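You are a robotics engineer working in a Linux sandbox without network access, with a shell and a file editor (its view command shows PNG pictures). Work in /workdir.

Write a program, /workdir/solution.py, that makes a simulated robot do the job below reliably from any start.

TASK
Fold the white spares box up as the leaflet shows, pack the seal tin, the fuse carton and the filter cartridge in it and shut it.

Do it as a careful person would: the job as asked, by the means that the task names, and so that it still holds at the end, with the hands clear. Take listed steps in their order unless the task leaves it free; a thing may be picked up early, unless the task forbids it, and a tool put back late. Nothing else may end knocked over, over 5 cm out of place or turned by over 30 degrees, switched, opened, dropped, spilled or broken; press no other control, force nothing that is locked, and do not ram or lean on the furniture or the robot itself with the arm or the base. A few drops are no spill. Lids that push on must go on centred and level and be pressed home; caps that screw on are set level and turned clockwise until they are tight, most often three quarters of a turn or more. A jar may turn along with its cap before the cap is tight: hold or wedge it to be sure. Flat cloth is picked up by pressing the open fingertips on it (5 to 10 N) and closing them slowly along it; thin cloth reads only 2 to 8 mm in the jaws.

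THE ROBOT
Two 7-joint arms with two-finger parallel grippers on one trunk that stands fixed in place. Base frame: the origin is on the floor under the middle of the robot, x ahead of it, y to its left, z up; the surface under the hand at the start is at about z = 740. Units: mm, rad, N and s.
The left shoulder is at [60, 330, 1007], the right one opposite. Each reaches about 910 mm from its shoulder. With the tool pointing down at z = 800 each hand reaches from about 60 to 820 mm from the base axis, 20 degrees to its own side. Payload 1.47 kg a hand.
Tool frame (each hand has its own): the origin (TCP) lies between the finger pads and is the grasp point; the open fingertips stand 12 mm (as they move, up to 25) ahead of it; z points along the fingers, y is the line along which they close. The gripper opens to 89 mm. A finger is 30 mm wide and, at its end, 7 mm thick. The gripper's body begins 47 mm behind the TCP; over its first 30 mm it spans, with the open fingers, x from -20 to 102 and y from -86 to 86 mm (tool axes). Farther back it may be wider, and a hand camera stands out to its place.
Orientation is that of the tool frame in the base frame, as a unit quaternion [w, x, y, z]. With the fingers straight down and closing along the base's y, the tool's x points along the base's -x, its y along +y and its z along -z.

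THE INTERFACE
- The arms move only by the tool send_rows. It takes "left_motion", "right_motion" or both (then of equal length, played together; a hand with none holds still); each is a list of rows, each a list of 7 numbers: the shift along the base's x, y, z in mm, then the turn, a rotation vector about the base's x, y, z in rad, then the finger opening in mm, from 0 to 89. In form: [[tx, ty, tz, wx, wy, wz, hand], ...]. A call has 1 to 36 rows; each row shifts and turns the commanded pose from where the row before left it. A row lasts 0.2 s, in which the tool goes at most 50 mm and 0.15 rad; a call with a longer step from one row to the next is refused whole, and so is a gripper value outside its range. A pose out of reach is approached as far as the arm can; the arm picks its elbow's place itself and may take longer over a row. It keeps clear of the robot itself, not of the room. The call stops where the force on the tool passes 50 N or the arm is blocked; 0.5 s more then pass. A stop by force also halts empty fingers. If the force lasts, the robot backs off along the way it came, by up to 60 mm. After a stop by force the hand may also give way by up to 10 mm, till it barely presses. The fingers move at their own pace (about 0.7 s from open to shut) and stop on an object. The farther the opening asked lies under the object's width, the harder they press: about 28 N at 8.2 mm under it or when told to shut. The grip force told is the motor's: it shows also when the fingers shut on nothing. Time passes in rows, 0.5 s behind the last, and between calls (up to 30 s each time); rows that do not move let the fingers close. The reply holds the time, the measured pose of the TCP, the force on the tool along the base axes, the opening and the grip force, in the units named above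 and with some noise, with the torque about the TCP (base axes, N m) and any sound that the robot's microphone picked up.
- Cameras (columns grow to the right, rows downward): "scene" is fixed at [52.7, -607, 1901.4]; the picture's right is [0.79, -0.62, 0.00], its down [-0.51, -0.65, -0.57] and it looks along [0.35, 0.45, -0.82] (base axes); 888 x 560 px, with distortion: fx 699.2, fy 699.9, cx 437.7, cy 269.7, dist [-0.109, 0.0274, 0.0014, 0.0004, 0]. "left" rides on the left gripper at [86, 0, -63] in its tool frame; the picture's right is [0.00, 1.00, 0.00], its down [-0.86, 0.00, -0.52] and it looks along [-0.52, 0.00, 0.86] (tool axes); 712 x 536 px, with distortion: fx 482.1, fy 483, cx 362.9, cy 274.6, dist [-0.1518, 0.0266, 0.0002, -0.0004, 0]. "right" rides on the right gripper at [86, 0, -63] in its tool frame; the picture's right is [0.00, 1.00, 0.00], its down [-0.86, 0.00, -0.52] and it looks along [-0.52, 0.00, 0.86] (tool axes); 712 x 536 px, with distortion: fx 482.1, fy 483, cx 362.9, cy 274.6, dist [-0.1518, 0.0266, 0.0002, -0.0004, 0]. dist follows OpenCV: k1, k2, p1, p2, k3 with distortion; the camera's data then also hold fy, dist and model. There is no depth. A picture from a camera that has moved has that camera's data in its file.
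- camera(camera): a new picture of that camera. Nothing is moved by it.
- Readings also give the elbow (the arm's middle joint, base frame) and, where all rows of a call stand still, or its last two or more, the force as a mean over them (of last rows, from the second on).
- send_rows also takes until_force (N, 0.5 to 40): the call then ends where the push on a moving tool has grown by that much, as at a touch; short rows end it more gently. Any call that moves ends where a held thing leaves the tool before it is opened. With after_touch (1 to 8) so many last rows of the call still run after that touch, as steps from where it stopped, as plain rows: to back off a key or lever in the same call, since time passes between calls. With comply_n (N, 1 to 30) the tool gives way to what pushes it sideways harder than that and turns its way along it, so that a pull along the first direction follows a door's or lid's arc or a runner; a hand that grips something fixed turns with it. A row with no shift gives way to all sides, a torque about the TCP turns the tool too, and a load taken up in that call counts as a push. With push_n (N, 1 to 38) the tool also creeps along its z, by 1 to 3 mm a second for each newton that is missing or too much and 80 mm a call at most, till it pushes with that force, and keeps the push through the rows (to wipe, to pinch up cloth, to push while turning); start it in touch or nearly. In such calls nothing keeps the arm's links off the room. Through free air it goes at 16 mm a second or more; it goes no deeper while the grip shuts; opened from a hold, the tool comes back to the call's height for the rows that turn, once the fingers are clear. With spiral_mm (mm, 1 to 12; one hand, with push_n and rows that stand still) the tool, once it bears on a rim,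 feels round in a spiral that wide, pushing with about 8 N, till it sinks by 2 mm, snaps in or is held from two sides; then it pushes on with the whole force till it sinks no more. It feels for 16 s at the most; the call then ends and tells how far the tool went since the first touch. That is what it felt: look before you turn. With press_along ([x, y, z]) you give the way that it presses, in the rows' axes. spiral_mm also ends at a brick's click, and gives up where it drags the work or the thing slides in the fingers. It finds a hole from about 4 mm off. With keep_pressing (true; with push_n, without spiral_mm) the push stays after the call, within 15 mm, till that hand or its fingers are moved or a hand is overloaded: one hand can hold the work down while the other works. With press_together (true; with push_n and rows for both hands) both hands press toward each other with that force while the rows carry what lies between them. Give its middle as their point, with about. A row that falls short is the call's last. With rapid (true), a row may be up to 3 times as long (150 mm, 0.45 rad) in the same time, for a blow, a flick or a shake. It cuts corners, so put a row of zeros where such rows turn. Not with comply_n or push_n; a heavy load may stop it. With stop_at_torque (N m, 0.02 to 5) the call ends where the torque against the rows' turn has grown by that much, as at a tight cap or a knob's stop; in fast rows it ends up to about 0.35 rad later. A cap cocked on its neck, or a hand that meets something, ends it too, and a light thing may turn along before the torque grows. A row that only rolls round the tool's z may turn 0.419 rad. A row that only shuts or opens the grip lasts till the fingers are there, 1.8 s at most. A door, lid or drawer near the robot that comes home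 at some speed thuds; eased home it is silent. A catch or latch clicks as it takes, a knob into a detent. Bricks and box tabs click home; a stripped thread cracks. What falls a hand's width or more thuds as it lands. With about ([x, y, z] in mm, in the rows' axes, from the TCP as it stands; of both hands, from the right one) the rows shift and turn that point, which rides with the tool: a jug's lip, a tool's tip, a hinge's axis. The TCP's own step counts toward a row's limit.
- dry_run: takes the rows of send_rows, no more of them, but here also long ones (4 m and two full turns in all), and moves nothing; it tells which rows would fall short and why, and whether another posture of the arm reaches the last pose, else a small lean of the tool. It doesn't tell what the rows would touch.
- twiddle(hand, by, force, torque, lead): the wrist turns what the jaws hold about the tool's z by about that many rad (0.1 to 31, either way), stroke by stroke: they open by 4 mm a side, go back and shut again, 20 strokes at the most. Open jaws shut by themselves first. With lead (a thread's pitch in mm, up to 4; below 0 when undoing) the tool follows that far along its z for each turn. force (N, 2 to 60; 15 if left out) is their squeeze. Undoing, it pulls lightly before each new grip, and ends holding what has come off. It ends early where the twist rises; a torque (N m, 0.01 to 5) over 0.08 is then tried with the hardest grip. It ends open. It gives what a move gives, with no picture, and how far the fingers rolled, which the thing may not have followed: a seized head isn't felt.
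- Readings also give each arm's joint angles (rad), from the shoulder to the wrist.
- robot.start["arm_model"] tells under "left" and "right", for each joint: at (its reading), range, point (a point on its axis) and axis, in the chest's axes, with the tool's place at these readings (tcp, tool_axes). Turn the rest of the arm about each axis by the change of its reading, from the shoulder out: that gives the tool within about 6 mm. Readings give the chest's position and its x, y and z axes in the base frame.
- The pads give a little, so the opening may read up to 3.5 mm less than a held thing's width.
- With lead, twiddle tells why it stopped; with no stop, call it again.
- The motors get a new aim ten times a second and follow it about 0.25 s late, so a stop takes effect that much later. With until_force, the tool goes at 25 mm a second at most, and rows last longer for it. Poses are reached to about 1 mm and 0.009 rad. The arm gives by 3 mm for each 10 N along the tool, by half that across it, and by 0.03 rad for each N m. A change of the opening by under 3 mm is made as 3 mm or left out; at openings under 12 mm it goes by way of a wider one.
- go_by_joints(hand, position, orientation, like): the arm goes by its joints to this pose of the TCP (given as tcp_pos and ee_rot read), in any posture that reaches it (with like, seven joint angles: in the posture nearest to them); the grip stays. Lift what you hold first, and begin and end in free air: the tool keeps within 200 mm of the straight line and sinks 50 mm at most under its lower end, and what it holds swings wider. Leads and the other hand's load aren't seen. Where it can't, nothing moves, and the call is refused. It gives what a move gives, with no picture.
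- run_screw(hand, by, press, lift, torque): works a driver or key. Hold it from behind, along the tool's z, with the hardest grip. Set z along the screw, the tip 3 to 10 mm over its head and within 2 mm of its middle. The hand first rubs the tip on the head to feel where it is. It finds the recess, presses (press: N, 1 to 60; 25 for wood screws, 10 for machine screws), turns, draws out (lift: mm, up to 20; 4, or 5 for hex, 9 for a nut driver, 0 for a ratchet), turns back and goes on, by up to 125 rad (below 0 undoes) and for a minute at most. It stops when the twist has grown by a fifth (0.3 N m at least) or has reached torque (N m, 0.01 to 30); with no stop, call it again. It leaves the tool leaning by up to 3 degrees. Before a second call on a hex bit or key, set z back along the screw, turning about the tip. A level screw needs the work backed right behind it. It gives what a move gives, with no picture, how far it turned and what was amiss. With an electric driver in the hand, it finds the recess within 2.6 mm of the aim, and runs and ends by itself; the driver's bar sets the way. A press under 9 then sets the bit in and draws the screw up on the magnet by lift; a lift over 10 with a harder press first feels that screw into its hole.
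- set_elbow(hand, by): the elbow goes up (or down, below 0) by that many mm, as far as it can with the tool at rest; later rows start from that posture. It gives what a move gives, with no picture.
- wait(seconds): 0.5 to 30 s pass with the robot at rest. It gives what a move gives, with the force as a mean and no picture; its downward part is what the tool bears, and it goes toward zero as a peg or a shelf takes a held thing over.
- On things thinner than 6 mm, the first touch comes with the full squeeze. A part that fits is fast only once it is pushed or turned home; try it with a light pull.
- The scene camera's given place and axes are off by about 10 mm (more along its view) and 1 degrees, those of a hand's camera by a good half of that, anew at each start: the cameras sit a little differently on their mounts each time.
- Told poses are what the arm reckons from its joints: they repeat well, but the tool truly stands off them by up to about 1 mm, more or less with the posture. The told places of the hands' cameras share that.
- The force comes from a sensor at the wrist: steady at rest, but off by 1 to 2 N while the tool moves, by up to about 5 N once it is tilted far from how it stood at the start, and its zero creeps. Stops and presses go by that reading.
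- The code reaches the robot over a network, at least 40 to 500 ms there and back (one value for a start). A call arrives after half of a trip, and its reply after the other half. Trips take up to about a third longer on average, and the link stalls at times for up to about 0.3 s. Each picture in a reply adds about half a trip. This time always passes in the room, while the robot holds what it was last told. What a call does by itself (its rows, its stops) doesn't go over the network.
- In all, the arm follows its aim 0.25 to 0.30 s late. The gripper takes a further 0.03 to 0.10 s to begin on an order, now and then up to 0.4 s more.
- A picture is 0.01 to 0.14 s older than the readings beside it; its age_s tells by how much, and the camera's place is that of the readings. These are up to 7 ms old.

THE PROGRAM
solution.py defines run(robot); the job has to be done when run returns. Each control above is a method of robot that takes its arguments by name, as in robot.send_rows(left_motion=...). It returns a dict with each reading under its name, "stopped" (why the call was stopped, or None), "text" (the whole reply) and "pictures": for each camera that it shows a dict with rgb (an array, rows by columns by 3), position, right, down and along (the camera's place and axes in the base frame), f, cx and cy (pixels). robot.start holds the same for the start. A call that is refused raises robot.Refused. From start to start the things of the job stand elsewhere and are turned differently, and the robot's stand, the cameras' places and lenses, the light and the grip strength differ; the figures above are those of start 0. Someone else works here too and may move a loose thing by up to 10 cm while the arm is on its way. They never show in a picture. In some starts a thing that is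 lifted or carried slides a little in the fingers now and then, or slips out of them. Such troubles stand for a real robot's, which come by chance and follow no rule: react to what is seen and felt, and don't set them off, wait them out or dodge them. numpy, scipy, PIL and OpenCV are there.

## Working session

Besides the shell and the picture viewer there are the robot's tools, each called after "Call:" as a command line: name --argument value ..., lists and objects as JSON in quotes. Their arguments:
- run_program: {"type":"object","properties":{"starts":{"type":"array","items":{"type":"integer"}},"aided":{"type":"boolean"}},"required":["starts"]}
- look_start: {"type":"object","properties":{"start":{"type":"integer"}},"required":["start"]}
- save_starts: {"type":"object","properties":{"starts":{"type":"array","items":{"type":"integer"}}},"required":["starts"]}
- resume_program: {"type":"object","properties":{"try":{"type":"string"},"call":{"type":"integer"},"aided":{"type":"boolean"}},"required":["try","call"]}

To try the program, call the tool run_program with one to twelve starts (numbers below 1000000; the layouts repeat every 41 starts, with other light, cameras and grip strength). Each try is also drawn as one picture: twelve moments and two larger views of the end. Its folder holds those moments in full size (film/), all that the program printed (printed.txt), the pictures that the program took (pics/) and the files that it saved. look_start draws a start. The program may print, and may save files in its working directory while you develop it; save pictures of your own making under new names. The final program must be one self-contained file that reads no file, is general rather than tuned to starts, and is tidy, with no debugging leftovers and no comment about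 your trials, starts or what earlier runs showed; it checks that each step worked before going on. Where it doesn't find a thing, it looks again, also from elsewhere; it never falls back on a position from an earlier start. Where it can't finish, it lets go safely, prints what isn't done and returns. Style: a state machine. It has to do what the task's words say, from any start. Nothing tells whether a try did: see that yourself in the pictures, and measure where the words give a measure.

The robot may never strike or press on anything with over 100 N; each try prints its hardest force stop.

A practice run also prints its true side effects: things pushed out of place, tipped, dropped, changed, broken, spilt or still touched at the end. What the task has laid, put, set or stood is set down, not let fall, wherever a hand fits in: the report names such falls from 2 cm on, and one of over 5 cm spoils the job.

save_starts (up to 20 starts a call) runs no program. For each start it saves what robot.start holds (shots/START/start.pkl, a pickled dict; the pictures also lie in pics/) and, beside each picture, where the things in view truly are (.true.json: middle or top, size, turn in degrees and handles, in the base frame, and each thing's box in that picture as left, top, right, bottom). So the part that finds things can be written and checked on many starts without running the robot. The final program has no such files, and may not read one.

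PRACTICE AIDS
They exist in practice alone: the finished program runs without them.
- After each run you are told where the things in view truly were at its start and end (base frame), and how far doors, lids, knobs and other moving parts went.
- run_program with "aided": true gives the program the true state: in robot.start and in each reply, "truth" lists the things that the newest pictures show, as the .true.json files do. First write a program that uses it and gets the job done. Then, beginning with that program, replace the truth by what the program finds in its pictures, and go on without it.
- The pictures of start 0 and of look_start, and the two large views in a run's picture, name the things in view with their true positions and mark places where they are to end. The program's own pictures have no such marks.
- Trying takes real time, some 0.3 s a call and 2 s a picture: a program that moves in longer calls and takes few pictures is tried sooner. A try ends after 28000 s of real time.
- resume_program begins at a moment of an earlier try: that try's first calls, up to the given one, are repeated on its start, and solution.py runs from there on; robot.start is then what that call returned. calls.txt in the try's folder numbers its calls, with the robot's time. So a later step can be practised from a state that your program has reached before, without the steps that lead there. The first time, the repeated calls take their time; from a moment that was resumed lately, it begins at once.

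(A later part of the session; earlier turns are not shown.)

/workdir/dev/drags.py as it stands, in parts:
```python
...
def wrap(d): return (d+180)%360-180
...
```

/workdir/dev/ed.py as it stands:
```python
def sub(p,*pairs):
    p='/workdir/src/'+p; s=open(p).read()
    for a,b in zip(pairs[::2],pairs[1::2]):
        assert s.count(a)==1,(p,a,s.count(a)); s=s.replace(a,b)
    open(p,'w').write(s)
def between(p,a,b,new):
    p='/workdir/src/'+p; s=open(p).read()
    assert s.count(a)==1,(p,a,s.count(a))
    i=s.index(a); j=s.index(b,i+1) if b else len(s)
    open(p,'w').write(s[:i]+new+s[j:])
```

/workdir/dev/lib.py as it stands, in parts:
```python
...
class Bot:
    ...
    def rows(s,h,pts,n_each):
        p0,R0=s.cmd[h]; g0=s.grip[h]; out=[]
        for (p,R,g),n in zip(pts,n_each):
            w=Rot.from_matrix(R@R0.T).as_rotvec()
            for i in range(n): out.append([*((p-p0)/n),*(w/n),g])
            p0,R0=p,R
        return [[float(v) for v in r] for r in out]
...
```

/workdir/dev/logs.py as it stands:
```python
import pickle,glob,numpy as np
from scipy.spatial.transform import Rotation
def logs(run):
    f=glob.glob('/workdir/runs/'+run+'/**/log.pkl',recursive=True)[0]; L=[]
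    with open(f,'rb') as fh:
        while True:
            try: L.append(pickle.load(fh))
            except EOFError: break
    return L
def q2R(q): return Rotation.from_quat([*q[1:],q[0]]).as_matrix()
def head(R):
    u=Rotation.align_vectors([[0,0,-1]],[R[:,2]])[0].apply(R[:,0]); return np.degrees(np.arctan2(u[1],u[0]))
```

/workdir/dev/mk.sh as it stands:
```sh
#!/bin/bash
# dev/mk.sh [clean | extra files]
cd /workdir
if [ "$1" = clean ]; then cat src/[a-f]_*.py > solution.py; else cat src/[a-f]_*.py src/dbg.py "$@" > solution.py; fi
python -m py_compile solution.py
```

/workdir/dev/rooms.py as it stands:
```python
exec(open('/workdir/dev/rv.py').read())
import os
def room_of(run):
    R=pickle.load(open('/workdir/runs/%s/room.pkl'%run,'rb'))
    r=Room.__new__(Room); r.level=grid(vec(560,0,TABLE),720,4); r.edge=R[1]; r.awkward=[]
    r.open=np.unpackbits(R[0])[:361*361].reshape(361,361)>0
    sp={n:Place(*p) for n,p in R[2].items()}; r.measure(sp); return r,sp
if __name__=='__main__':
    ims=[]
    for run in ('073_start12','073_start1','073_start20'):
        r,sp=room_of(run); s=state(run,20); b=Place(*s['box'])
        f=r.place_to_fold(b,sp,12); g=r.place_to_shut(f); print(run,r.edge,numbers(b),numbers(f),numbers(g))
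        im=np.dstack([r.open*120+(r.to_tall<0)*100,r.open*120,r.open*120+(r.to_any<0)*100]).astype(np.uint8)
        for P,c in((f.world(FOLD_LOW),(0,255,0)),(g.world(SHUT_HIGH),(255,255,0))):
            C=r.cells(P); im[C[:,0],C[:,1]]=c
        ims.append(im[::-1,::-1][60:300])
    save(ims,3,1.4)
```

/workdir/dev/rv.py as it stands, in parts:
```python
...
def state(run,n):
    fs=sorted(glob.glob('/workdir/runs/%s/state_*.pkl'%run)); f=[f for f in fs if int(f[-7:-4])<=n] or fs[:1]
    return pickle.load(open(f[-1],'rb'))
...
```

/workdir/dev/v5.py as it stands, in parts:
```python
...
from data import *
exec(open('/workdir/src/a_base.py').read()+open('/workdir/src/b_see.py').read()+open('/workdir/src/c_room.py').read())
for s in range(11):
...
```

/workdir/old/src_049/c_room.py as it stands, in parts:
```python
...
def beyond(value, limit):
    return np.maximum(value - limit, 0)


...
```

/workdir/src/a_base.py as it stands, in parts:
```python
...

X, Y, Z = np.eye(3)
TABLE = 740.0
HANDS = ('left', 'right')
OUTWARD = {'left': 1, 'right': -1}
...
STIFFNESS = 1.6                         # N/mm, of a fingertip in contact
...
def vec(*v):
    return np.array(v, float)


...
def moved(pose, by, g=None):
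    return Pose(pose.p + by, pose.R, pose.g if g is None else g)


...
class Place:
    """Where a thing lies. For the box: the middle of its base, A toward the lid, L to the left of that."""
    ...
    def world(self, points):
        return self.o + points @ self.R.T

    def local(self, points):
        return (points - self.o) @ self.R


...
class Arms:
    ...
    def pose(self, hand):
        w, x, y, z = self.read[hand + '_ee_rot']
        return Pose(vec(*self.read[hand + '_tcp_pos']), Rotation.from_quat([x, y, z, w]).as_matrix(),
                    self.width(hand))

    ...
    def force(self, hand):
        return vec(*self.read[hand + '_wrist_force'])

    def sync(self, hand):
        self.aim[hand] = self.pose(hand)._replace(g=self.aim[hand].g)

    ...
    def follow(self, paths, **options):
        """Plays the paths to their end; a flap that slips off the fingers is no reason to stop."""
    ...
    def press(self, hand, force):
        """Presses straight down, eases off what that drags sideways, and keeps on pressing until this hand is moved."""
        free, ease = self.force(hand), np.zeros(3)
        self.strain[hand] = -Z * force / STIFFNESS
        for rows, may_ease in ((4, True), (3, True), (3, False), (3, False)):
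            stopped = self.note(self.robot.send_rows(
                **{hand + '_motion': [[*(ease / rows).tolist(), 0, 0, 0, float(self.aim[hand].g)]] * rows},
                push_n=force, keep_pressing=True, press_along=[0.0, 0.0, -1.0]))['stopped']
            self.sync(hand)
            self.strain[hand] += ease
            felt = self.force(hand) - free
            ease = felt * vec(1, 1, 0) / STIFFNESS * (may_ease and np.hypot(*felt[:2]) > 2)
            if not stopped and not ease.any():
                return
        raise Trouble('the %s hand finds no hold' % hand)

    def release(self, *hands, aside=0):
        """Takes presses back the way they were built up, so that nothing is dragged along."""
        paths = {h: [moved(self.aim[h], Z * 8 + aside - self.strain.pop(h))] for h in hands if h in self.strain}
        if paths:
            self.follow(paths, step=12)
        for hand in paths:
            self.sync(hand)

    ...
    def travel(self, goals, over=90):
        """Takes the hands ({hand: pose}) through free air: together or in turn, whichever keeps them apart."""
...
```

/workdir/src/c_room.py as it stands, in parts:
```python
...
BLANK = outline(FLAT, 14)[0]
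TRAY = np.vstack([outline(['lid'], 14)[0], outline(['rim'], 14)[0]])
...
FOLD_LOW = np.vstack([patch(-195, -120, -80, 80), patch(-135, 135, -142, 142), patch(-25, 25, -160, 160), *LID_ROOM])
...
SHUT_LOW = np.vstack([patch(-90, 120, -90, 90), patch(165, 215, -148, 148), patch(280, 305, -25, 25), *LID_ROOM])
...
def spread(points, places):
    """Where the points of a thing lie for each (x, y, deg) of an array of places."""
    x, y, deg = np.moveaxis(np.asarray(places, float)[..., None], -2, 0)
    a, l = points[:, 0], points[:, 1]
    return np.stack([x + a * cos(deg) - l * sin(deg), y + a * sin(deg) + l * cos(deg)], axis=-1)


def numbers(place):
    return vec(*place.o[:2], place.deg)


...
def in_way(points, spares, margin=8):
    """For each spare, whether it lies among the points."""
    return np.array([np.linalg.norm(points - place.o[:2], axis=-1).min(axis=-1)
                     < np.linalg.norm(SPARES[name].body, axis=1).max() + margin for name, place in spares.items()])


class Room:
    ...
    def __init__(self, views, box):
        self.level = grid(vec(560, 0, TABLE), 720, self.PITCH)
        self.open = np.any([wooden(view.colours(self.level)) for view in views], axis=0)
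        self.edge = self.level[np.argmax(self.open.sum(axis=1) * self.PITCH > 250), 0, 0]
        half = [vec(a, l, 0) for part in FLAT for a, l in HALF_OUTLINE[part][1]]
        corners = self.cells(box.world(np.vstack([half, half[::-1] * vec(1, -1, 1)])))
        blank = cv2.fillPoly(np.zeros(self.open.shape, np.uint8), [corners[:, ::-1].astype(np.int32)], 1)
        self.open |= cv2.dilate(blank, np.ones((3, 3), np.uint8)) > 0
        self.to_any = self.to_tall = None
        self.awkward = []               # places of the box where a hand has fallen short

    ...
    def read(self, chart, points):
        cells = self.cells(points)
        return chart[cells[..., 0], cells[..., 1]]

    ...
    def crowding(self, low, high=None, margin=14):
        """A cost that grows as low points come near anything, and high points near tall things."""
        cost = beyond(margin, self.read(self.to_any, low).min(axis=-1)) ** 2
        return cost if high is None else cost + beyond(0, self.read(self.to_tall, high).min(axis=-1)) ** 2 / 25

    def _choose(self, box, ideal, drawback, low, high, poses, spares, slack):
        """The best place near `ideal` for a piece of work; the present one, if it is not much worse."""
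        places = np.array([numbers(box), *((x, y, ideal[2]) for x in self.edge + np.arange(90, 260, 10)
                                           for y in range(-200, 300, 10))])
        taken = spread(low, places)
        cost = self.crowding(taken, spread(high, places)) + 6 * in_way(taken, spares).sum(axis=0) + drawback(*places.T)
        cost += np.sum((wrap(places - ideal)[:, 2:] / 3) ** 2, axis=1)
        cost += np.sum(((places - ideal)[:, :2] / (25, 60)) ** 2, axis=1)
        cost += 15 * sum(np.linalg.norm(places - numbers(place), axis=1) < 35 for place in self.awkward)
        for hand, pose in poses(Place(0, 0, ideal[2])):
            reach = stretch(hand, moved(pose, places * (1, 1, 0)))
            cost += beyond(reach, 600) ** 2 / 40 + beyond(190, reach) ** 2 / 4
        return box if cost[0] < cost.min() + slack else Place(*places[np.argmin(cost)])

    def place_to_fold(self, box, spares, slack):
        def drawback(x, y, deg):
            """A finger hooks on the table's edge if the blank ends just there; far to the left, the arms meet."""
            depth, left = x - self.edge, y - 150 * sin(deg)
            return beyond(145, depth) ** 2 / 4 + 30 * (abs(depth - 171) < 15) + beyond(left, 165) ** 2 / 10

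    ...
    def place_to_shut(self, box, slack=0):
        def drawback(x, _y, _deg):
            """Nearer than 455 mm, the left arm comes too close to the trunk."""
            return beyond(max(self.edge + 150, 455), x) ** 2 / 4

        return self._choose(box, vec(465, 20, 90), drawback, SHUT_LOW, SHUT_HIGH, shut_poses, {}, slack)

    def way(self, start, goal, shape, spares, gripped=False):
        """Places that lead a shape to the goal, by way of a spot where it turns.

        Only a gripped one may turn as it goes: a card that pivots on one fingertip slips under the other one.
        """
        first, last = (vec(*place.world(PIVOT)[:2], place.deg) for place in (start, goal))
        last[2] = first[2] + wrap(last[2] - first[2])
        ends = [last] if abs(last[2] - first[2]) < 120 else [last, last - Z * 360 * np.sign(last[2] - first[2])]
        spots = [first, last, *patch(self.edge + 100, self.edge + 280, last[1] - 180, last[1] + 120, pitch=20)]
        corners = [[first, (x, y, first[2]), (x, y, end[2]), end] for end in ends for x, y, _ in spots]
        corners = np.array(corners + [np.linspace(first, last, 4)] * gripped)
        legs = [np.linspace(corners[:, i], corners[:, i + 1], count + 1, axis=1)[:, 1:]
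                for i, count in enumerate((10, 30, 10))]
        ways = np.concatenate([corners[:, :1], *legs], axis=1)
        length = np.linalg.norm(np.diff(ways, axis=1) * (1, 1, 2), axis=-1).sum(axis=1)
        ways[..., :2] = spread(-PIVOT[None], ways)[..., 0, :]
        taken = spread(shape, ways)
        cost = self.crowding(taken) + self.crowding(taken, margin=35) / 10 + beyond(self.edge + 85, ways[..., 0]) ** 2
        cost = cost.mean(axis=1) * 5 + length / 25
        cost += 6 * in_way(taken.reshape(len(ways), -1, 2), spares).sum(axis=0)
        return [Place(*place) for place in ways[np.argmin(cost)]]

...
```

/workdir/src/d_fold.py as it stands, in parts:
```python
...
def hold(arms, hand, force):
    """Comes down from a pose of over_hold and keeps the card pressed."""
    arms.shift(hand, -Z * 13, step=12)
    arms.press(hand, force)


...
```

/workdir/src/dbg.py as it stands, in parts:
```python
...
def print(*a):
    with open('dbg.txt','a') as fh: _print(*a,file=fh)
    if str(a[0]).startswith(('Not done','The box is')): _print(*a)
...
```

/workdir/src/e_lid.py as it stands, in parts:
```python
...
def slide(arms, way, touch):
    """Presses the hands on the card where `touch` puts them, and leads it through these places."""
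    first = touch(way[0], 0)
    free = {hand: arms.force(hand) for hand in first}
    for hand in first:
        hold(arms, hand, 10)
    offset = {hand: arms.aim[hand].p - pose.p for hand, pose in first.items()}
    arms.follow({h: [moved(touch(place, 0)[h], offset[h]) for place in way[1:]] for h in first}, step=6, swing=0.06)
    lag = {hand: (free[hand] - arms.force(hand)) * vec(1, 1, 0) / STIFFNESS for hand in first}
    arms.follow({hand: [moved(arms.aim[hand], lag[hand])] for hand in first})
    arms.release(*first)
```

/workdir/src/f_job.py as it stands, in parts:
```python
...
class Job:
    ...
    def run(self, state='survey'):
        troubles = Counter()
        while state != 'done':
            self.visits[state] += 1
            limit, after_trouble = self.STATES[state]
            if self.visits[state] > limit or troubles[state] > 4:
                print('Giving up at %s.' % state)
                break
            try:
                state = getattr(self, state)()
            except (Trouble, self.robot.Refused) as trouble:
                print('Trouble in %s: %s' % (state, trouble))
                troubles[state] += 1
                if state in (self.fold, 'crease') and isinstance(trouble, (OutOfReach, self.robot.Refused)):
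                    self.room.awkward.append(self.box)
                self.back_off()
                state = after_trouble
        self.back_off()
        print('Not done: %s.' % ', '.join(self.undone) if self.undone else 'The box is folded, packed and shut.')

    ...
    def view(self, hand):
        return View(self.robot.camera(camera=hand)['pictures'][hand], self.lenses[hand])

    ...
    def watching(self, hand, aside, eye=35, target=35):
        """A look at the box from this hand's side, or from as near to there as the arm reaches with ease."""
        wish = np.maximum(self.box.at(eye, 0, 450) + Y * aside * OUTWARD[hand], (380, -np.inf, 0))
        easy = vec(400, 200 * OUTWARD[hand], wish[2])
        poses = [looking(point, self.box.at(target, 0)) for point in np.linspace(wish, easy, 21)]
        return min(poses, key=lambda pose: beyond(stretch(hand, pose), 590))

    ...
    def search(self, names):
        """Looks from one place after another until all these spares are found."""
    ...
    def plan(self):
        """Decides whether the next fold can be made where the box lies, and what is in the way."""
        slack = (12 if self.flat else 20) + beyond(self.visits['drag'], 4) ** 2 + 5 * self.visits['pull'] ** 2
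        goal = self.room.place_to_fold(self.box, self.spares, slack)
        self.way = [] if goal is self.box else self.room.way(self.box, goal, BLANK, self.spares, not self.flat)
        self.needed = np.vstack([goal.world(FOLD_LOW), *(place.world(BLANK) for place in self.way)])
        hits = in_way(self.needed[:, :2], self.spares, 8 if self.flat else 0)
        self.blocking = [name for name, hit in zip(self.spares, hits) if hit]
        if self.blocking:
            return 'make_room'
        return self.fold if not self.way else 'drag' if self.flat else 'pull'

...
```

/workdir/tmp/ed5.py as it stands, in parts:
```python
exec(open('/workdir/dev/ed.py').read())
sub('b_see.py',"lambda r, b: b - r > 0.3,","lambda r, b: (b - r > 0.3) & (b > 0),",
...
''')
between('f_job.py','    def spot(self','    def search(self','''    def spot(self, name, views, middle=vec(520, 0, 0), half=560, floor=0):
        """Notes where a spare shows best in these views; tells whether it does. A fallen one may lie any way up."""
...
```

View /workdir/runs/105_start883/film.png

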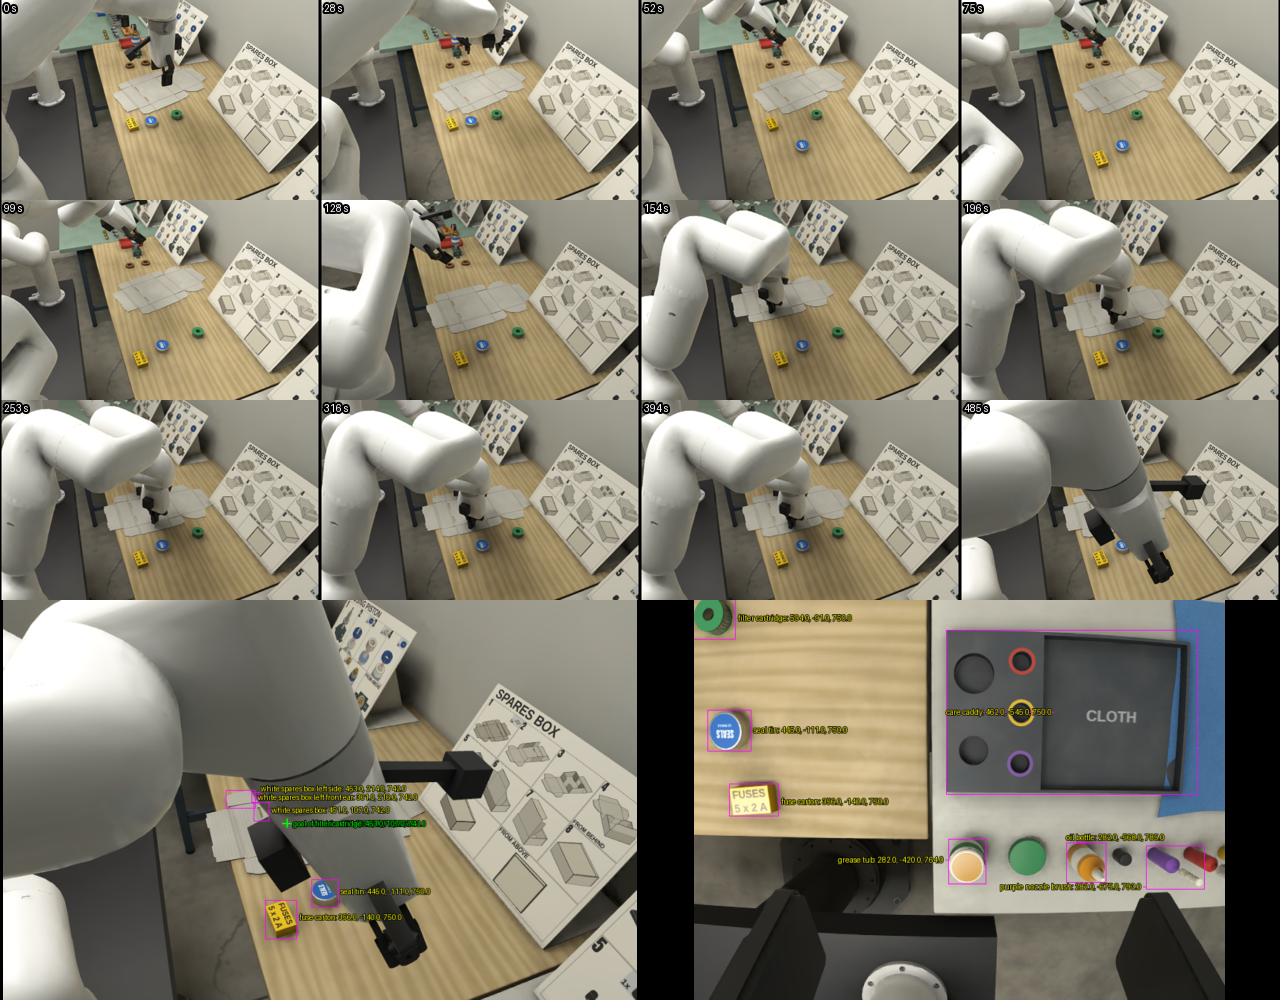

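```bash
cd /workdir; cat > tmp/v.py <<'EOF'
exec(open('/workdir/dev/rooms.py').read().split("if __name__")[0])
best={}
for d in sorted(glob.glob('/workdir/runs/*/room.pkl')):
    run=d.split('/')[-2]
    if os.path.exists('/workdir/runs/%s/state_013.pkl'%run) and 'survey' in open('/workdir/runs/%s/dbg.txt'%run).read(): best[int(run.split('start')[1])%41]=run
for k,run in sorted(best.items()):
    r,sp=room_of(run); b=Place(*state(run,13)['box'])
    g=r.place_to_fold(b,sp,12); s='%2d e%d %4.0f,%4.0f,%4.0f -> %3.0f,%3.0f,%3.0f clear %3.0f'%(k,r.edge,*numbers(b),*numbers(g),r.read(r.to_any,g.world(FOLD_LOW)).min())
    def ww(w,shape):
        P=np.array([numbers(p) for p in w]); return ' via %.0f,%.0f len %3.0f clear %3.0f'%(*P[25,:2],np.linalg.norm(np.diff(P[:,:2],axis=0),axis=1).sum(),min(r.read(r.to_any,p.world(shape)).min() for p in w))
    if g is not b: s+=ww(r.way(b,g,BLANK,sp),BLANK)
    h=r.place_to_shut(g); s+=' | shut %.0f,%.0f clear %3.0f'%(*h.o[:2],r.read(r.to_any,h.world(SHUT_LOW)).min())+ww(r.way(g,h,TRAY,{},True),TRAY)
    print(s)
EOF
python tmp/v.py > tmp/before.txt
cat > tmp/ed1.py <<'EOF'
exec(open('/workdir/dev/ed.py').read())
sub('c_room.py',
"""        cost = self.crowding(taken, spread(high, places)) + 6 * in_way(taken, spares).sum(axis=0) + drawback(*places.T)
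""","""        cost = self.crowding(taken, spread(high, places)) + self.crowding(taken, margin=30) / 20
        cost += 6 * in_way(taken, spares).sum(axis=0) + drawback(*places.T)
""",
"""        length = np.linalg.norm(np.diff(ways, axis=1) * (1, 1, 2), axis=-1).sum(axis=1)
""","""        steps = np.linalg.norm(np.diff(ways, axis=1) * (1, 1, 2), axis=-1)
""",
"""        cost = cost.mean(axis=1) * 5 + length / 25
""","""        cost = np.sum((cost[:, 1:] + cost[:, :-1] + 3) * steps, axis=1) / 80
""",
"places of the box where a hand has fallen short","places of the box where the work has gone wrong")
sub('f_job.py',"""                if state in (self.fold, 'crease') and isinstance(trouble, (OutOfReach, self.robot.Refused)):
""","""                if state in (self.fold, 'crease'):
""","+ beyond(self.visits['drag'], 4) ** 2 +","+ 2 * beyond(self.visits['drag'], 4) ** 2 +")
EOF
python tmp/ed1.py; python tmp/v.py > tmp/after.txt; paste -d'\n' tmp/before.txt tmp/after.txt | uniq
```

```text
 0 e256  450, 150,   6 -> 450,150,  6 clear  20 | shut 466,20 clear  41 via 431,33 len 167 clear  29
 0 e256  450, 150,   6 -> 446,140,  0 clear  44 via 446,137 len  21 clear  29 | shut 466,20 clear  41 via 445,69 len 125 clear  31
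 1 e304  455, 157, -14 -> 494,120,  0 clear  16 via 432,146 len 100 clear  20 | shut 464,20 clear  88 via 447,75 len 189 clear  20
 1 e304  455, 157, -14 -> 494,160,  0 clear  28 via 454,151 len  56 clear  28 | shut 464,20 clear  88 via 468,79 len 145 clear  40
 2 e256  549, 146,  -9 -> 446,150,  0 clear  32 via 424,174 len 166 clear  16 | shut 466,20 clear  41 via 419,55 len 176 clear  39
 2 e256  549, 146,  -9 -> 446,150,  0 clear  32 via 549,142 len 111 clear  16 | shut 466,20 clear  41 via 419,55 len 176 clear  39
 3 e352  632, 233,-157 -> 502,120,  0 clear  16 via 502,191 len 291 clear  12 | shut 502,20 clear  88 via 491,59 len 103 clear  22
 3 e352  632, 233,-157 -> 502,140,  0 clear  36 via 502,191 len 287 clear  12 | shut 502,20 clear  88 via 491,69 len 123 clear  41
 4 e304  506, 108, -18 -> 494,110,  0 clear  25 via 504,100 len  37 clear  36 | shut 464,-10 clear  16 via 427,5 len 188 clear  36
 4 e304  506, 108, -18 -> 494,100,  0 clear  37 via 504,100 len  29 clear  45 | shut 464,-20 clear  28 via 468,29 len 125 clear  36
 5 e304  456,  99,  -8 -> 494,100,  0 clear  33 via 494,104 len  47 clear  39 | shut 464,-10 clear  20 via 427,5 len 182 clear  40
 5 e304  456,  99,  -8 -> 494,100,  0 clear  33 via 456,95 len  47 clear  41 | shut 464,-20 clear  32 via 468,29 len 125 clear  32
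 6 e304  563, 132, -15 -> 494,120,  0 clear  18 via 472,107 len 134 clear  16 | shut 464,-10 clear  20 via 427,5 len 195 clear  28
 6 e304  563, 132, -15 -> 494,100,  0 clear  36 via 492,127 len 103 clear  16 | shut 464,-20 clear  32 via 468,29 len 125 clear  32
 7 e304  474, 129,   7 -> 494,140,  0 clear  40 via 474,132 len  28 clear  45 | shut 464,20 clear  40 via 468,69 len 125 clear  40
 8 e256  552, 151, -16 -> 446,170,  0 clear  16 via 404,197 len 216 clear   8 | shut 456,10 clear  45 via 399,45 len 218 clear  26
 8 e256  552, 151, -16 -> 446,130,  0 clear  36 via 551,144 len 118 clear   8 | shut 456,10 clear  45 via 440,59 len 124 clear  40
10 e304  529, 167, -16 -> 494,120,  0 clear  24 via 492,147 len  72 clear  28 | shut 464,20 clear  40 via 468,59 len 106 clear  32
10 e304  529, 167, -16 -> 494,130,  0 clear  32 via 512,157 len  56 clear  28 | shut 464,20 clear  40 via 468,64 len 115 clear  43
14 e400  529,  94,  25 -> 540,110,  0 clear  36 via 529,79 len  73 clear  23 | shut 550,-10 clear  20 via 513,5 len 162 clear  36
14 e400  529,  94,  25 -> 540,110,  0 clear  36 via 525,105 len  41 clear  23 | shut 550,-20 clear  32 via 534,34 len 133 clear  32
15 e256  442,  52, -11 -> 446, 60,  0 clear  25 via 446,65 len  28 clear  34 | shut 456,-60 clear  20 via 419,-45 len 162 clear  24
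15 e256  442,  52, -11 -> 446, 60,  0 clear  25 via 446,65 len  28 clear  34 | shut 456,-70 clear  28 via 419,-35 len 173 clear  28
17 e256  484, 143,  18 -> 446,160,  0 clear  24 via 405,112 len 161 clear   9 | shut 466,20 clear  41 via 419,55 len 184 clear  32
17 e256  484, 143,  18 -> 446,160,  0 clear  24 via 445,132 len  78 clear   9 | shut 466,20 clear  41 via 419,55 len 184 clear  32
18 e252  458, 172,   6 -> 442,140,  0 clear  45 via 420,117 len 104 clear  11 | shut 462,20 clear  41 via 441,69 len 125 clear  34
18 e252  458, 172,   6 -> 442,140,  0 clear  45 via 440,157 len  51 clear  11 | shut 462,20 clear  41 via 441,69 len 125 clear  34
19 e352  496, 160, -12 -> 492,130,  0 clear  40 via 495,155 len  31 clear  41 | shut 502,20 clear  40 via 486,64 len 114 clear  48
20 e304  579, 122, 156 -> 504,130,  0 clear  48 via 473,39 len 295 clear  34 | shut 464,20 clear  40 via 473,64 len 118 clear  43
21 e256  387,  99,   3 -> 446,100,  0 clear  36 via 446,99 len  62 clear  28 | shut 456,-10 clear  18 via 399,5 len 187 clear  34
21 e256  387,  99,   3 -> 446,100,  0 clear  36 via 424,99 len  62 clear  28 | shut 456,-20 clear  29 via 440,29 len 124 clear  27
22 e304  520, 234,  14 -> 444,110,  0 clear  11 via 412,224 len 245 clear   9 | shut 464,20 clear 132 via 407,55 len 165 clear   9
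22 e304  520, 234,  14 -> 454,180,  0 clear  20 via 472,214 len 111 clear  23 | shut 464,20 clear 132 via 448,89 len 163 clear  29
23 e304  529, 200,   4 -> 444,170,  0 clear  16 via 432,188 len 125 clear  24 | shut 454,30 clear  76 via 438,89 len 143 clear  24
23 e304  529, 200,   4 -> 444,170,  0 clear  16 via 444,168 len  96 clear  23 | shut 454,30 clear  76 via 438,89 len 143 clear  24
24 e304  421,  85, -18 -> 494,110,  0 clear  16 via 413,78 len 114 clear  23 | shut 464,20 clear  40 via 468,54 len  96 clear  23
24 e304  421,  85, -18 -> 494,130,  0 clear  32 via 419,77 len 114 clear  30 | shut 464,20 clear  40 via 468,64 len 115 clear  42
25 e356  494, 203,   3 -> 506,150,  0 clear  16 via 494,204 len  60 clear  20 | shut 506,20 clear  88 via 495,74 len 132 clear  20
25 e356  494, 203,   3 -> 506,160,  0 clear  24 via 504,179 len  50 clear  28 | shut 506,20 clear  88 via 495,79 len 142 clear  28
26 e356  539,  55,  -2 -> 506, 70,  0 clear  36 via 539,54 len  39 clear  40 | shut 506,-60 clear  24 via 469,-45 len 175 clear  40
26 e356  539,  55,  -2 -> 506, 70,  0 clear  36 via 506,71 len  39 clear  42 | shut 506,-70 clear  32 via 495,-11 len 142 clear  28
27 e304  505,  70,  26 -> 494,100,  0 clear  18 via 493,108 len  71 clear  28 | shut 464,20 clear  40 via 468,49 len  87 clear  28
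27 e304  505,  70,  26 -> 494,110,  0 clear  29 via 495,98 len  41 clear  36 | shut 464,20 clear  40 via 468,54 len  96 clear  38
28 e356  568, 182,  -5 -> 506,130,  0 clear  24 via 464,152 len 158 clear   8 | shut 506,20 clear  40 via 495,64 len 113 clear  36
28 e356  568, 182,  -5 -> 506,140,  0 clear  36 via 504,162 len  90 clear   8 | shut 506,20 clear  40 via 495,69 len 123 clear  43
29 e304  490, 116,  18 -> 454,120,  0 clear  16 via 453,132 len  73 clear  23 | shut 464,20 clear  88 via 448,59 len 104 clear  23
29 e304  490, 116,  18 -> 454,140,  0 clear  36 via 455,132 len  51 clear  36 | shut 464,20 clear  88 via 448,69 len 124 clear  42
```

```bash
cd /workdir; python dev/log.py 105_start825 14 26 both | cut -c1-200;  python dev/log.py 105_start849 14 26 both | cut -c1-200; cat > tmp/v.py <<'EOF'
exec(open('/workdir/dev/rv.py').read())
for d in sorted(glob.glob('/workdir/runs/*/log.pkl')):
    run=d.split('/')[-2]
    if int(run[:3])<86: continue
    for n,name,kw,r in logs(run):
        w=r.get('stopped') or ''
        if 'passed its limit' in w:
            h='left' if 'left hand' in w else 'right'; row=int(re.search(r'row (\d+)',w).group(1)); rows=np.array(kw[h+'_motion'])
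            R=Rotation.from_quat(np.roll(r[h+'_ee_rot'],-1)).as_matrix()
            print(run,n,r['stack'][-2:],h,'row',row,'of',len(rows),'step tool',np.round(rows[row-1,:3]@R,1),'spin',np.round(rows[row-1,5],2),'f tool',np.round(np.array(r[h+'_wrist_force'])@R),'lean %.0f'%np.degrees(np.arccos(-R[2,2])))
EOF
python tmp/v.py
```

```text
14 t34 drag.travel |l -7,107,26 f=-0,0,0 w0.0 |r 7,-108,26 f=-1,0,0 w0.0   | 
17 t35 hold.shift |l -8,107,13 f=0,0,0 w0.0 |r 7,-108,25 f=-0,0,-0 w0.0   | 
18 t37 hold.press |l -8,107,3 f=-6,1,15 w0.0 |r 7,-108,25 f=-0,0,-0 w0.0   | @456,99,-8
19 t38 hold.press |l -7,107,3 f=2,-0,7 w0.0 |r 7,-108,25 f=-0,0,0 w0.0   | 
20 t40 hold.press |l -8,107,3 f=-0,-1,10 w0.0 |r 7,-108,25 f=-0,0,0 w0.0   | 
21 t41 hold.shift |l -8,107,3 f=-0,-1,10 w0.0 |r 8,-108,13 f=0,-0,-0 w0.0   | 
22 t42 hold.press |l -8,107,3 f=-0,-1,10 w0.0 |r 8,-107,2 f=-3,-5,12 w0.0   | 
23 t43 hold.press |l -8,107,3 f=-0,-1,10 w0.0 |r 8,-107,2 f=1,1,7 w0.0   | 
24 t45 drag.slide |l 2,111,3 f=0,0,0 w0.0 |r 18,-104,2 f=0,-0,0 w0.0 STOP  | @467,102,-8
25 t46 let_go.release |l 5,110,17 f=-0,-0,-0 w0.0 |r 17,-104,2 f=-0,0,0 w0.0   | 
26 t48 let_go.shift |l 5,111,75 f=-0,0,-0 w0.0 |r 17,-104,2 f=0,0,0 w0.0   | 
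14 t37 drag.travel |l 17,105,25 f=-0,-0,0 w0.0 |r -17,-106,25 f=0,-0,0 w0.0   | 
17 t39 hold.shift |l 17,107,12 f=0,0,0 w0.0 |r -17,-107,25 f=-0,0,0 w0.0   | 
18 t41 hold.press |l 18,106,2 f=-4,3,14 w0.0 |r -18,-107,25 f=-0,0,0 w0.0   | @491,116,18
19 t42 hold.press |l 18,106,2 f=2,-1,8 w0.0 |r -17,-107,25 f=-0,1,1 w0.0   | 
20 t44 hold.press |l 18,106,2 f=-1,2,10 w0.0 |r -17,-107,25 f=-0,0,0 w0.0   | 
21 t45 hold.shift |l 18,106,2 f=-1,2,10 w0.0 |r -18,-107,12 f=0,0,0 w0.0   | 
22 t47 hold.press |l 18,106,2 f=-0,1,10 w0.0 |r -17,-107,2 f=-5,-1,11 w0.0   | 
23 t48 hold.press |l 18,106,2 f=-1,1,10 w0.0 |r -17,-107,3 f=1,1,8 w0.0   | 
24 t52 drag.slide |l -3,127,3 f=0,1,1 w0.0 |r -57,-82,3 f=-0,0,1 w0.0 STOP  | @462,125,14
25 t53 let_go.release |l -1,127,17 f=-0,0,-0 w0.0 |r -57,-82,3 f=-0,0,1 w0.0   | 
26 t55 let_go.shift |l -1,126,76 f=-0,0,-0 w0.0 |r -57,-82,3 f=0,0,0 w0.0   | Traceback (most recent call last):
  File "/workdir/tmp/v.py", line 8, in <module>
    h='left' if 'left hand' in w else 'right'; row=int(re.search(r'row (\d+)',w).group(1)); rows=np.array(kw[h+'_motion'])
                                                                                                          ~~^^^^^^^^^^^^^
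KeyError: 'right_motion'
```

```bash
cd /workdir; cat > tmp/v.py <<'EOF'
exec(open('/workdir/dev/rv.py').read())
tot=0
for d in sorted(glob.glob('/workdir/runs/*/log.pkl')):
    run=d.split('/')[-2]
    if int(run[:3])<86: continue
    for n,name,kw,r in logs(run):
        w=r.get('stopped') or ''
        if 'passed its limit' in w:
            h='left' if 'left hand' in w else 'right' if 'right hand' in w else [k[:-7] for k in kw if k.endswith('_motion')][0]
            m=re.search(r'row (\d+)',w); rows=np.array(kw[h+'_motion']); row=int(m.group(1)) if m else len(rows)
            R=Rotation.from_quat(np.roll(r[h+'_ee_rot'],-1)).as_matrix(); b=Place(*r['box'])
            T={t['name']:t for t in r.get('truth',[])}.get('white spares box')
            tip=vec(*r[h+'_tcp_pos'])+R[:,2]*24.6
            loc=np.round(Place(*T['centre'][:2],T['yaw']+90).local(tip)) if T else ''
            print(run,n,r['stack'][-2:],h,'row',row,'of',len(rows),'step tool',np.round(rows[row-1,:3]@R,1),'lean %.0f'%np.degrees(np.arccos(-R[2,2])),loc)
EOF
python tmp/v.py
```

```text
Traceback (most recent call last):
  File "/workdir/tmp/v.py", line 10, in <module>
    m=re.search(r'row (\d+)',w); rows=np.array(kw[h+'_motion']); row=int(m.group(1)) if m else len(rows)
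                                               ~~^^^^^^^^^^^^^
KeyError: 'right_motion'
```

```bash
cd /workdir; sed -i "s/            m=re.search/            if h+'_motion' not in kw: print(run,n,r['stack'][-2:],w[:60],list(kw)); continue\n            m=re.search/" tmp/v.py; python tmp/v.py
```

```text
086_start21 296 ['close_lid', 'bring_lid_over'] stopped in row 7 (right hand): the force on the tool passed  ['left_motion']
086_start24 292 ['close_lid', 'bring_lid_over'] stopped in row 7 (right hand): the force on the tool passed  ['left_motion']
088_start28 301 ['close_lid', 'bring_lid_over'] left row 17 of 17 step tool [-0.   3.3  5.4] lean 36 [ 41.  -0. 112.]
091_start208 107 ['drag', 'slide'] left row 17 of 17 step tool [-1.9 11.9  0. ] lean 0 [-68.  76.   3.]
091_start339 27 ['drag', 'slide'] right row 3 of 19 step tool [ 6.9  2.1 -0. ] lean 0 [  -4. -106.    3.]
091_start505 27 ['drag', 'slide'] right row 19 of 24 step tool [ 8.8 -6.6 -0. ] lean 0 [-50. -84.   3.]
094_start505 26 ['drag', 'slide'] right row 28 of 36 step tool [ 4.4 -3.3 -0. ] lean 0 [-49. -88.   3.]
100_start505 17 ['slide', 'send_rows'] right row 1 of 1 step tool [ 4.4 -3.3 -0. ] lean 0 [-48. -89.   3.]
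101_start821 24 ['drag', 'slide'] left row 24 of 29 step tool [ 4.8  1.1 -0. ] lean 0 [-27.  99.   3.]
101_start826 25 ['drag', 'slide'] left row 32 of 34 step tool [ 3.  -3.3 -0. ] lean 0 [-43.  92.   3.]
102_start829 333 ['bring_lid_over', 'push'] left row 17 of 17 step tool [-0.   3.3  5.4] lean 36 [ 35.   3. 109.]
102_start841 24 ['drag', 'slide'] left row 4 of 24 step tool [ 5.7 -1.6 -0. ] lean 0 [  5. 105.   3.]
102_start841 46 ['drag', 'slide'] left row 18 of 23 step tool [ 4.8 -1.4 -0. ] lean 0 [  6. 109.   3.]
102_start842 99 ['fold_ears', 'fold_ear'] left row 5 of 8 step tool [ -0.2  -0.3 -13.7] lean 21 [-69.  60.  10.]
102_start843 70 ['hold', 'press'] right row 4 of 4 step tool [0. 0. 0.] lean 25 [  0. -11.   8.]
105_start825 24 ['drag', 'slide'] left row 5 of 21 step tool [ 5.  -3.2 -0. ] lean 0 [ -8. 107.   3.]
105_start849 24 ['drag', 'slide'] left row 13 of 24 step tool [ 2.8 -2.3 -0. ] lean 0 [ 13. 110.   3.]
```

```bash
cd /workdir; cat > tmp/e.py <<'EOF'
@only
def e(self,arms,box):
    self.box=box=Place(455.5,99,-8)
    way=self.room.way(box,Place(494,100,0),BLANK,{})
    for way in (way, None, None):
        if way is None:
            arms.travel({h:self.watching(h,125,-70,35) for h in HANDS},130); self.view('left')
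            t=TRUTH['white spares box']; self.box=box=Place(*t['centre'][:2],wrap(t['yaw']+90))
            way=self.room.way(box,Place(450,130,10) if box.o[0]>470 else Place(500,100,-5),BLANK,{})
        way = way[:1] + way[:0:-3][::-1]
        middle = Place(*np.mean([numbers(way[0]), numbers(way[-1])], axis=0))
        touch=partial(on_blank, middle)
        arms.travel(touch(way[0],25),over=130)
        first = touch(way[0], 0)
        free = {hand: arms.force(hand) for hand in first}
        for hand in first: hold(arms, hand, 10)
        offset = {hand: arms.aim[hand].p - pose.p for hand, pose in first.items()}
        P('start')
        arms.follow({h: [moved(touch(place, 0)[h], offset[h]) for place in way[1:]] for h in first}, step=6, swing=0.06,push_n=10,press_along=[0.,0.,-1.])
        P('slid'); print(arms.read['text'][:600])
        lag = {hand: (free[hand] - arms.force(hand)) * vec(1, 1, 0) / STIFFNESS for hand in first}
        for h in first: arms.sync(h)
        arms.follow({hand: [moved(arms.aim[hand], lag[hand])] for hand in first})
        P('lag')
        arms.release(*first)
        self.box=way[-1]; P('done')
EOF
X="tmp/x.py tmp/e.py" python dev/res.py 105_start825 13 plan
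```

```text
(no output)
```

Call:
resume_program --try "105_start825" --call 13 --aided true

```text
start 825: the program ran to its end; ended at 98 s after 37 calls; force stops 0; side effects: none; picture: runs/106_start825/film.png
truly, at the start (base frame, mm): white spares box middle [455.0, 99.0, 741.0], turned -98.0 degrees; seal tin middle [652.0, -258.0, 750.0], turned 94.0 degrees; white spares box inside top [457.0, 99.0, 743.0], turned -98.0 degrees; fuse carton middle [421.0, -93.0, 750.0], turned 115.0 degrees; filter cartridge middle [389.0, -227.0, 750.0], turned 43.0 degrees; white spares box front wall middle [364.0, 111.0, 741.0], turned to -0.0 degrees (shut 90.0, open 0.0); white spares box wall top middle [335.0, 115.0, 741.0], turned to -0.0 degrees (shut 90.0, open 0.0); white spares box inner wall middle [307.0, 119.0, 741.0], turned to -0.0 degrees (shut 90.0, open 0.0); white spares box left front ear middle [378.0, 217.0, 741.0], turned to -0.0 degrees (shut 90.0, open 0.0); white spares box right front ear middle [349.0, 5.0, 741.0], turned to -0.0 degrees (shut 90.0, open 0.0); white spares box left side middle [470.0, 205.0, 741.0], turned to -0.0 degrees (shut 90.0, open 0.0); white spares box right side middle [441.0, -7.0, 741.0], turned to -0.0 degrees (shut 90.0, open 0.0); white spares box back wall middle [547.0, 87.0, 741.0], turned to -0.0 degrees (shut 90.0, open 0.0); white spares box left back ear middle [561.0, 193.0, 741.0], turned to 0.0 degrees (shut 90.0, open 0.0); white spares box right back ear middle [532.0, -19.0, 741.0], turned to 0.0 degrees (shut 90.0, open 0.0); worn seal middle [472.0, 338.0, 745.0], turned 90.0 degrees
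truly, at the end (base frame, mm): white spares box middle [493.0, 105.0, 742.0], turned -91.0 degrees; seal tin middle [652.0, -258.0, 750.0], turned 94.0 degrees; white spares box inside top [495.0, 105.0, 743.0], turned -91.0 degrees; fuse carton middle [421.0, -93.0, 750.0], turned 115.0 degrees; filter cartridge middle [389.0, -227.0, 750.0], turned 43.0 degrees; white spares box right side middle [491.0, -2.0, 742.0], turned to -0.0 degrees (shut 90.0, open 0.0); white spares box left side middle [495.0, 212.0, 741.0], turned to 0.0 degrees (shut 90.0, open 0.0); white spares box left back ear middle [586.0, 210.0, 742.0], turned to 0.4 degrees (shut 90.0, open 0.0); white spares box right back ear middle [583.0, -4.0, 742.0], turned to 0.3 degrees (shut 90.0, open 0.0); white spares box right front ear middle [399.0, -1.0, 742.0], turned to 0.2 degrees (shut 90.0, open 0.0); white spares box left front ear middle [402.0, 213.0, 742.0], turned to 0.3 degrees (shut 90.0, open 0.0); white spares box back wall middle [585.0, 103.0, 742.0], turned to 0.0 degrees (shut 90.0, open 0.0); worn seal middle [472.0, 338.0, 745.0], turned 90.0 degrees; worn seal middle [562.0, 338.0, 745.0], turned 90.0 degrees; white spares box front wall middle [401.0, 106.0, 742.0], turned to 0.0 degrees (shut 90.0, open 0.0); white spares box left lid wing middle [677.0, 198.0, 742.0], turned to 0.0 degrees (shut 90.0, open 0.0)
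truly, parts that move: white spares box front wall turns from 90 (shut) to 0 (open) degrees: -0 at the start, -0 to -0 on the way, 0 at the end; white spares box wall top turns from 90 (shut) to 0 (open) degrees: -0 at the start, -0 to -0 on the way, -0 at the end; white spares box inner wall turns from 90 (shut) to 0 (open) degrees: -0 at the start, -0 to -0 on the way, -0 at the end; white spares box left front ear turns from 90 (shut) to 0 (open) degrees: -0 at the start, -0 to 0.3 on the way, 0.3 at the end; white spares box right front ear turns from 90 (shut) to 0 (open) degrees: -0 at the start, -0 to 0.2 on the way, 0.2 at the end; white spares box left side turns from 90 (shut) to 0 (open) degrees: -0 at the start, -0 to -0 on the way, 0 at the end; white spares box right side turns from 90 (shut) to 0 (open) degrees: -0 at the start, -0.1 to -0 on the way, -0 at the end; white spares box back wall turns from 90 (shut) to 0 (open) degrees: -0 at the start, -0 to -0 on the way, 0 at the end
```

```bash
cd /workdir; cut -c1-700 runs/106_start825/dbg.txt
```

```text
#8 start FW=0.0 WT=-0.0 |l -7.1,108.8,2.6 f=-0,-1,9 w0.0 |r 7.3,-107.2,1.3 f=-2,-2,13 w0.0 box 0.5,0.1,0.0 tilt 0 
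#9 slid FW=0.0 WT=-0.0 |l 18.1,115.4,2.7 f=3,2,10 w0.0 |r 57.6,-98.7,1.4 f=-4,1,8 w0.0 box 32.9,6.6,5.0 tilt 0 
time_s: 47.1
left_tcp_pos: [489.3, 210.8, 767.3]
left_ee_rot: [0.001, 0.994, -0.109, 0.004]
left_wrist_force: [3.6, 1.2, 9.6]
left_mean force: [3.87, 1.36, 9.81]
left_moment: [0.03, -0.01, -0.02]
left_width: 0.0
left_gripper_force: 22.0
left_joint angles: [-0.126, 0.307, 0.38, 2.34, -0.227, 0.518, 0.218]
left_elbow: [195.9, 327.9, 1272.1]
right_tcp_pos: [498.8, -6.8, 766.0]
right_ee_rot: [-0.001, 0.934, 0.358, 0.0]
right_wrist_force: [-4.1, 1.2, 8.5]
right_mean force: [-5.05, 0.44, 9.91]
right_moment: [0.01, 0.09, -0.02]
right_width: 0.0
right_gripper_force: 22.2
right_joint angles: [0.23, 0.5
#10 lag FW=0.0 WT=-0.0 |l 15.8,114.1,2.6 f=5,2,9 w0.0 |r 59.7,-98.9,1.3 f=-4,1,9 w0.0 box 32.9,6.6,6.0 tilt 0 
#11 done FW=0.0 WT=-0.0 |l -10.2,106.7,10.6 f=-0,0,-0 w0.0 |r 10.0,-108.6,11.2 f=-0,0,-0 w0.0 box -6.0,0.0,-2.0 tilt 0 
#20 start FW=0.0 WT=-0.0 IW=-0.0 |l 7.9,107.4,2.6 f=0,-0,10 w0.0 |r -7.1,-107.9,1.3 f=1,1,7 w0.0 box 0.0,0.0,0.0 tilt 0 
#21 slid FW=0.0 WT=-0.0 IW=-0.0 |l -53.0,136.8,2.7 f=3,3,10 w0.0 |r -27.2,-77.2,1.4 f=-5,1,10 w0.0 box -28.9,25.0,7.0 tilt 0 
time_s: 70.0
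left_tcp_pos: [439.8, 238.5, 767.3]
left_ee_rot: [-0.002, 0.997, -0.074, 0.001]
left_wrist_force: [3.2, 2.8, 9.7]
left_mean force: [3.36, 2.9, 9.89]
left_moment: [0.07, -0.08, 0.0]
left_width: 0.0
left_gripper_force: 22.1
left_joint angles: [-0.101, 0.161, 0.323, 2.539, -0.126, 0.45, 0.182]
left_elbow: [157.0, 323.1, 1288.1]
right_tcp_pos: [458.1, 23.8, 766.0]
right_ee_rot: [-0.001, 0.922, 0.388, 0.0]
right_wrist_force: [-4.9, 0.9, 9.7]
right_mean force: [-4.83, 0.91, 9.99]
right_moment: [-0.09, 0.05, 0.0]
right_width: 0.0
right_gripper_force: 22.3
right_joint angles: [0.298, 0.55
#22 lag FW=0.0 WT=-0.0 IW=-0.0 |l -55.1,135.4,2.6 f=3,3,9 w0.0 |r -24.6,-77.9,1.4 f=-5,-0,10 w0.0 box -27.9,25.0,8.0 tilt 0 
#23 done FW=0.0 WT=-0.0 IW=-0.0 |l 4.1,106.2,10.6 f=-0,0,-0 w0.0 |r -4.3,-107.9,10.4 f=-0,0,0 w0.0 box 9.0,-6.7,-4.0 tilt 0 
#34 start FW=0.0 WT=-0.0 IW=-0.0 |l 1.7,107.5,2.8 f=-0,-1,10 w0.0 |r -0.6,-107.1,1.3 f=-3,-2,11 w0.0 box 0.0,0.0,0.0 tilt 0 
#35 slid FW=0.0 WT=-0.0 IW=-0.0 |l 57.2,77.9,2.5 f=-2,3,9 w0.0 |r 14.6,-131.1,1.3 f=-4,2,10 w0.0 box 28.9,-21.1,-7.0 tilt 0 
time_s: 96.2
left_tcp_pos: [508.8, 208.4, 767.1]
left_ee_rot: [-0.001, 0.985, -0.172, -0.001]
left_wrist_force: [-2.2, 3.2, 9.3]
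left_moment: [0.04, 0.01, 0.04]
left_width: 0.0
left_gripper_force: 21.8
left_joint angles: [-0.047, 0.351, 0.304, 2.258, -0.199, 0.559, 0.063]
left_elbow: [208.1, 320.9, 1265.1]
right_tcp_pos: [488.3, -3.9, 765.9]
right_ee_rot: [-0.002, 0.959, 0.285, -0.001]
right_wrist_force: [-3.9, 2.0, 9.6]
right_moment: [-0.04, 0.08, -0.02]
right_width: 0.0
right_gripper_force: 22.1
right_joint angles: [0.302, 0.555, 0.368, 1.953, -0.295, 0.686, 0.271]
right_elbow: [242.0, -254.
#36 lag FW=0.0 WT=-0.0 IW=-0.0 |l 58.9,76.2,2.6 f=-3,4,10 w0.0 |r 16.7,-132.7,1.3 f=-4,2,10 w0.0 box 30.8,-22.3,-7.0 tilt 0 
#37 done FW=0.0 WT=-0.0 IW=-0.0 |l 2.6,105.7,12.7 f=-0,0,-0 w0.0 |r 1.1,-109.3,9.0 f=-0,-0,0 w0.0 box -7.4,4.4,4.0 tilt 0 
```

```bash
cd /workdir; cat > tmp/ed1.py <<'EOF'
exec(open('/workdir/dev/ed.py').read())
sub('e_lid.py',"""    arms.follow({h: [moved(touch(place, 0)[h], offset[h]) for place in way[1:]] for h in first}, step=6, swing=0.06)
""","""    arms.follow({hand: [moved(touch(place, 0)[hand], offset[hand]) for place in way[1:]] for hand in first},
                step=6, swing=0.06, push_n=10, press_along=DOWN)
""")
sub('a_base.py',"press_along=[0.0, 0.0, -1.0]","press_along=DOWN","""X, Y, Z = np.eye(3)
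""","""X, Y, Z = np.eye(3)
DOWN = [0.0, 0.0, -1.0]
""")
EOF
python tmp/ed1.py && dev/mk.sh
```

```text
(no output)
```

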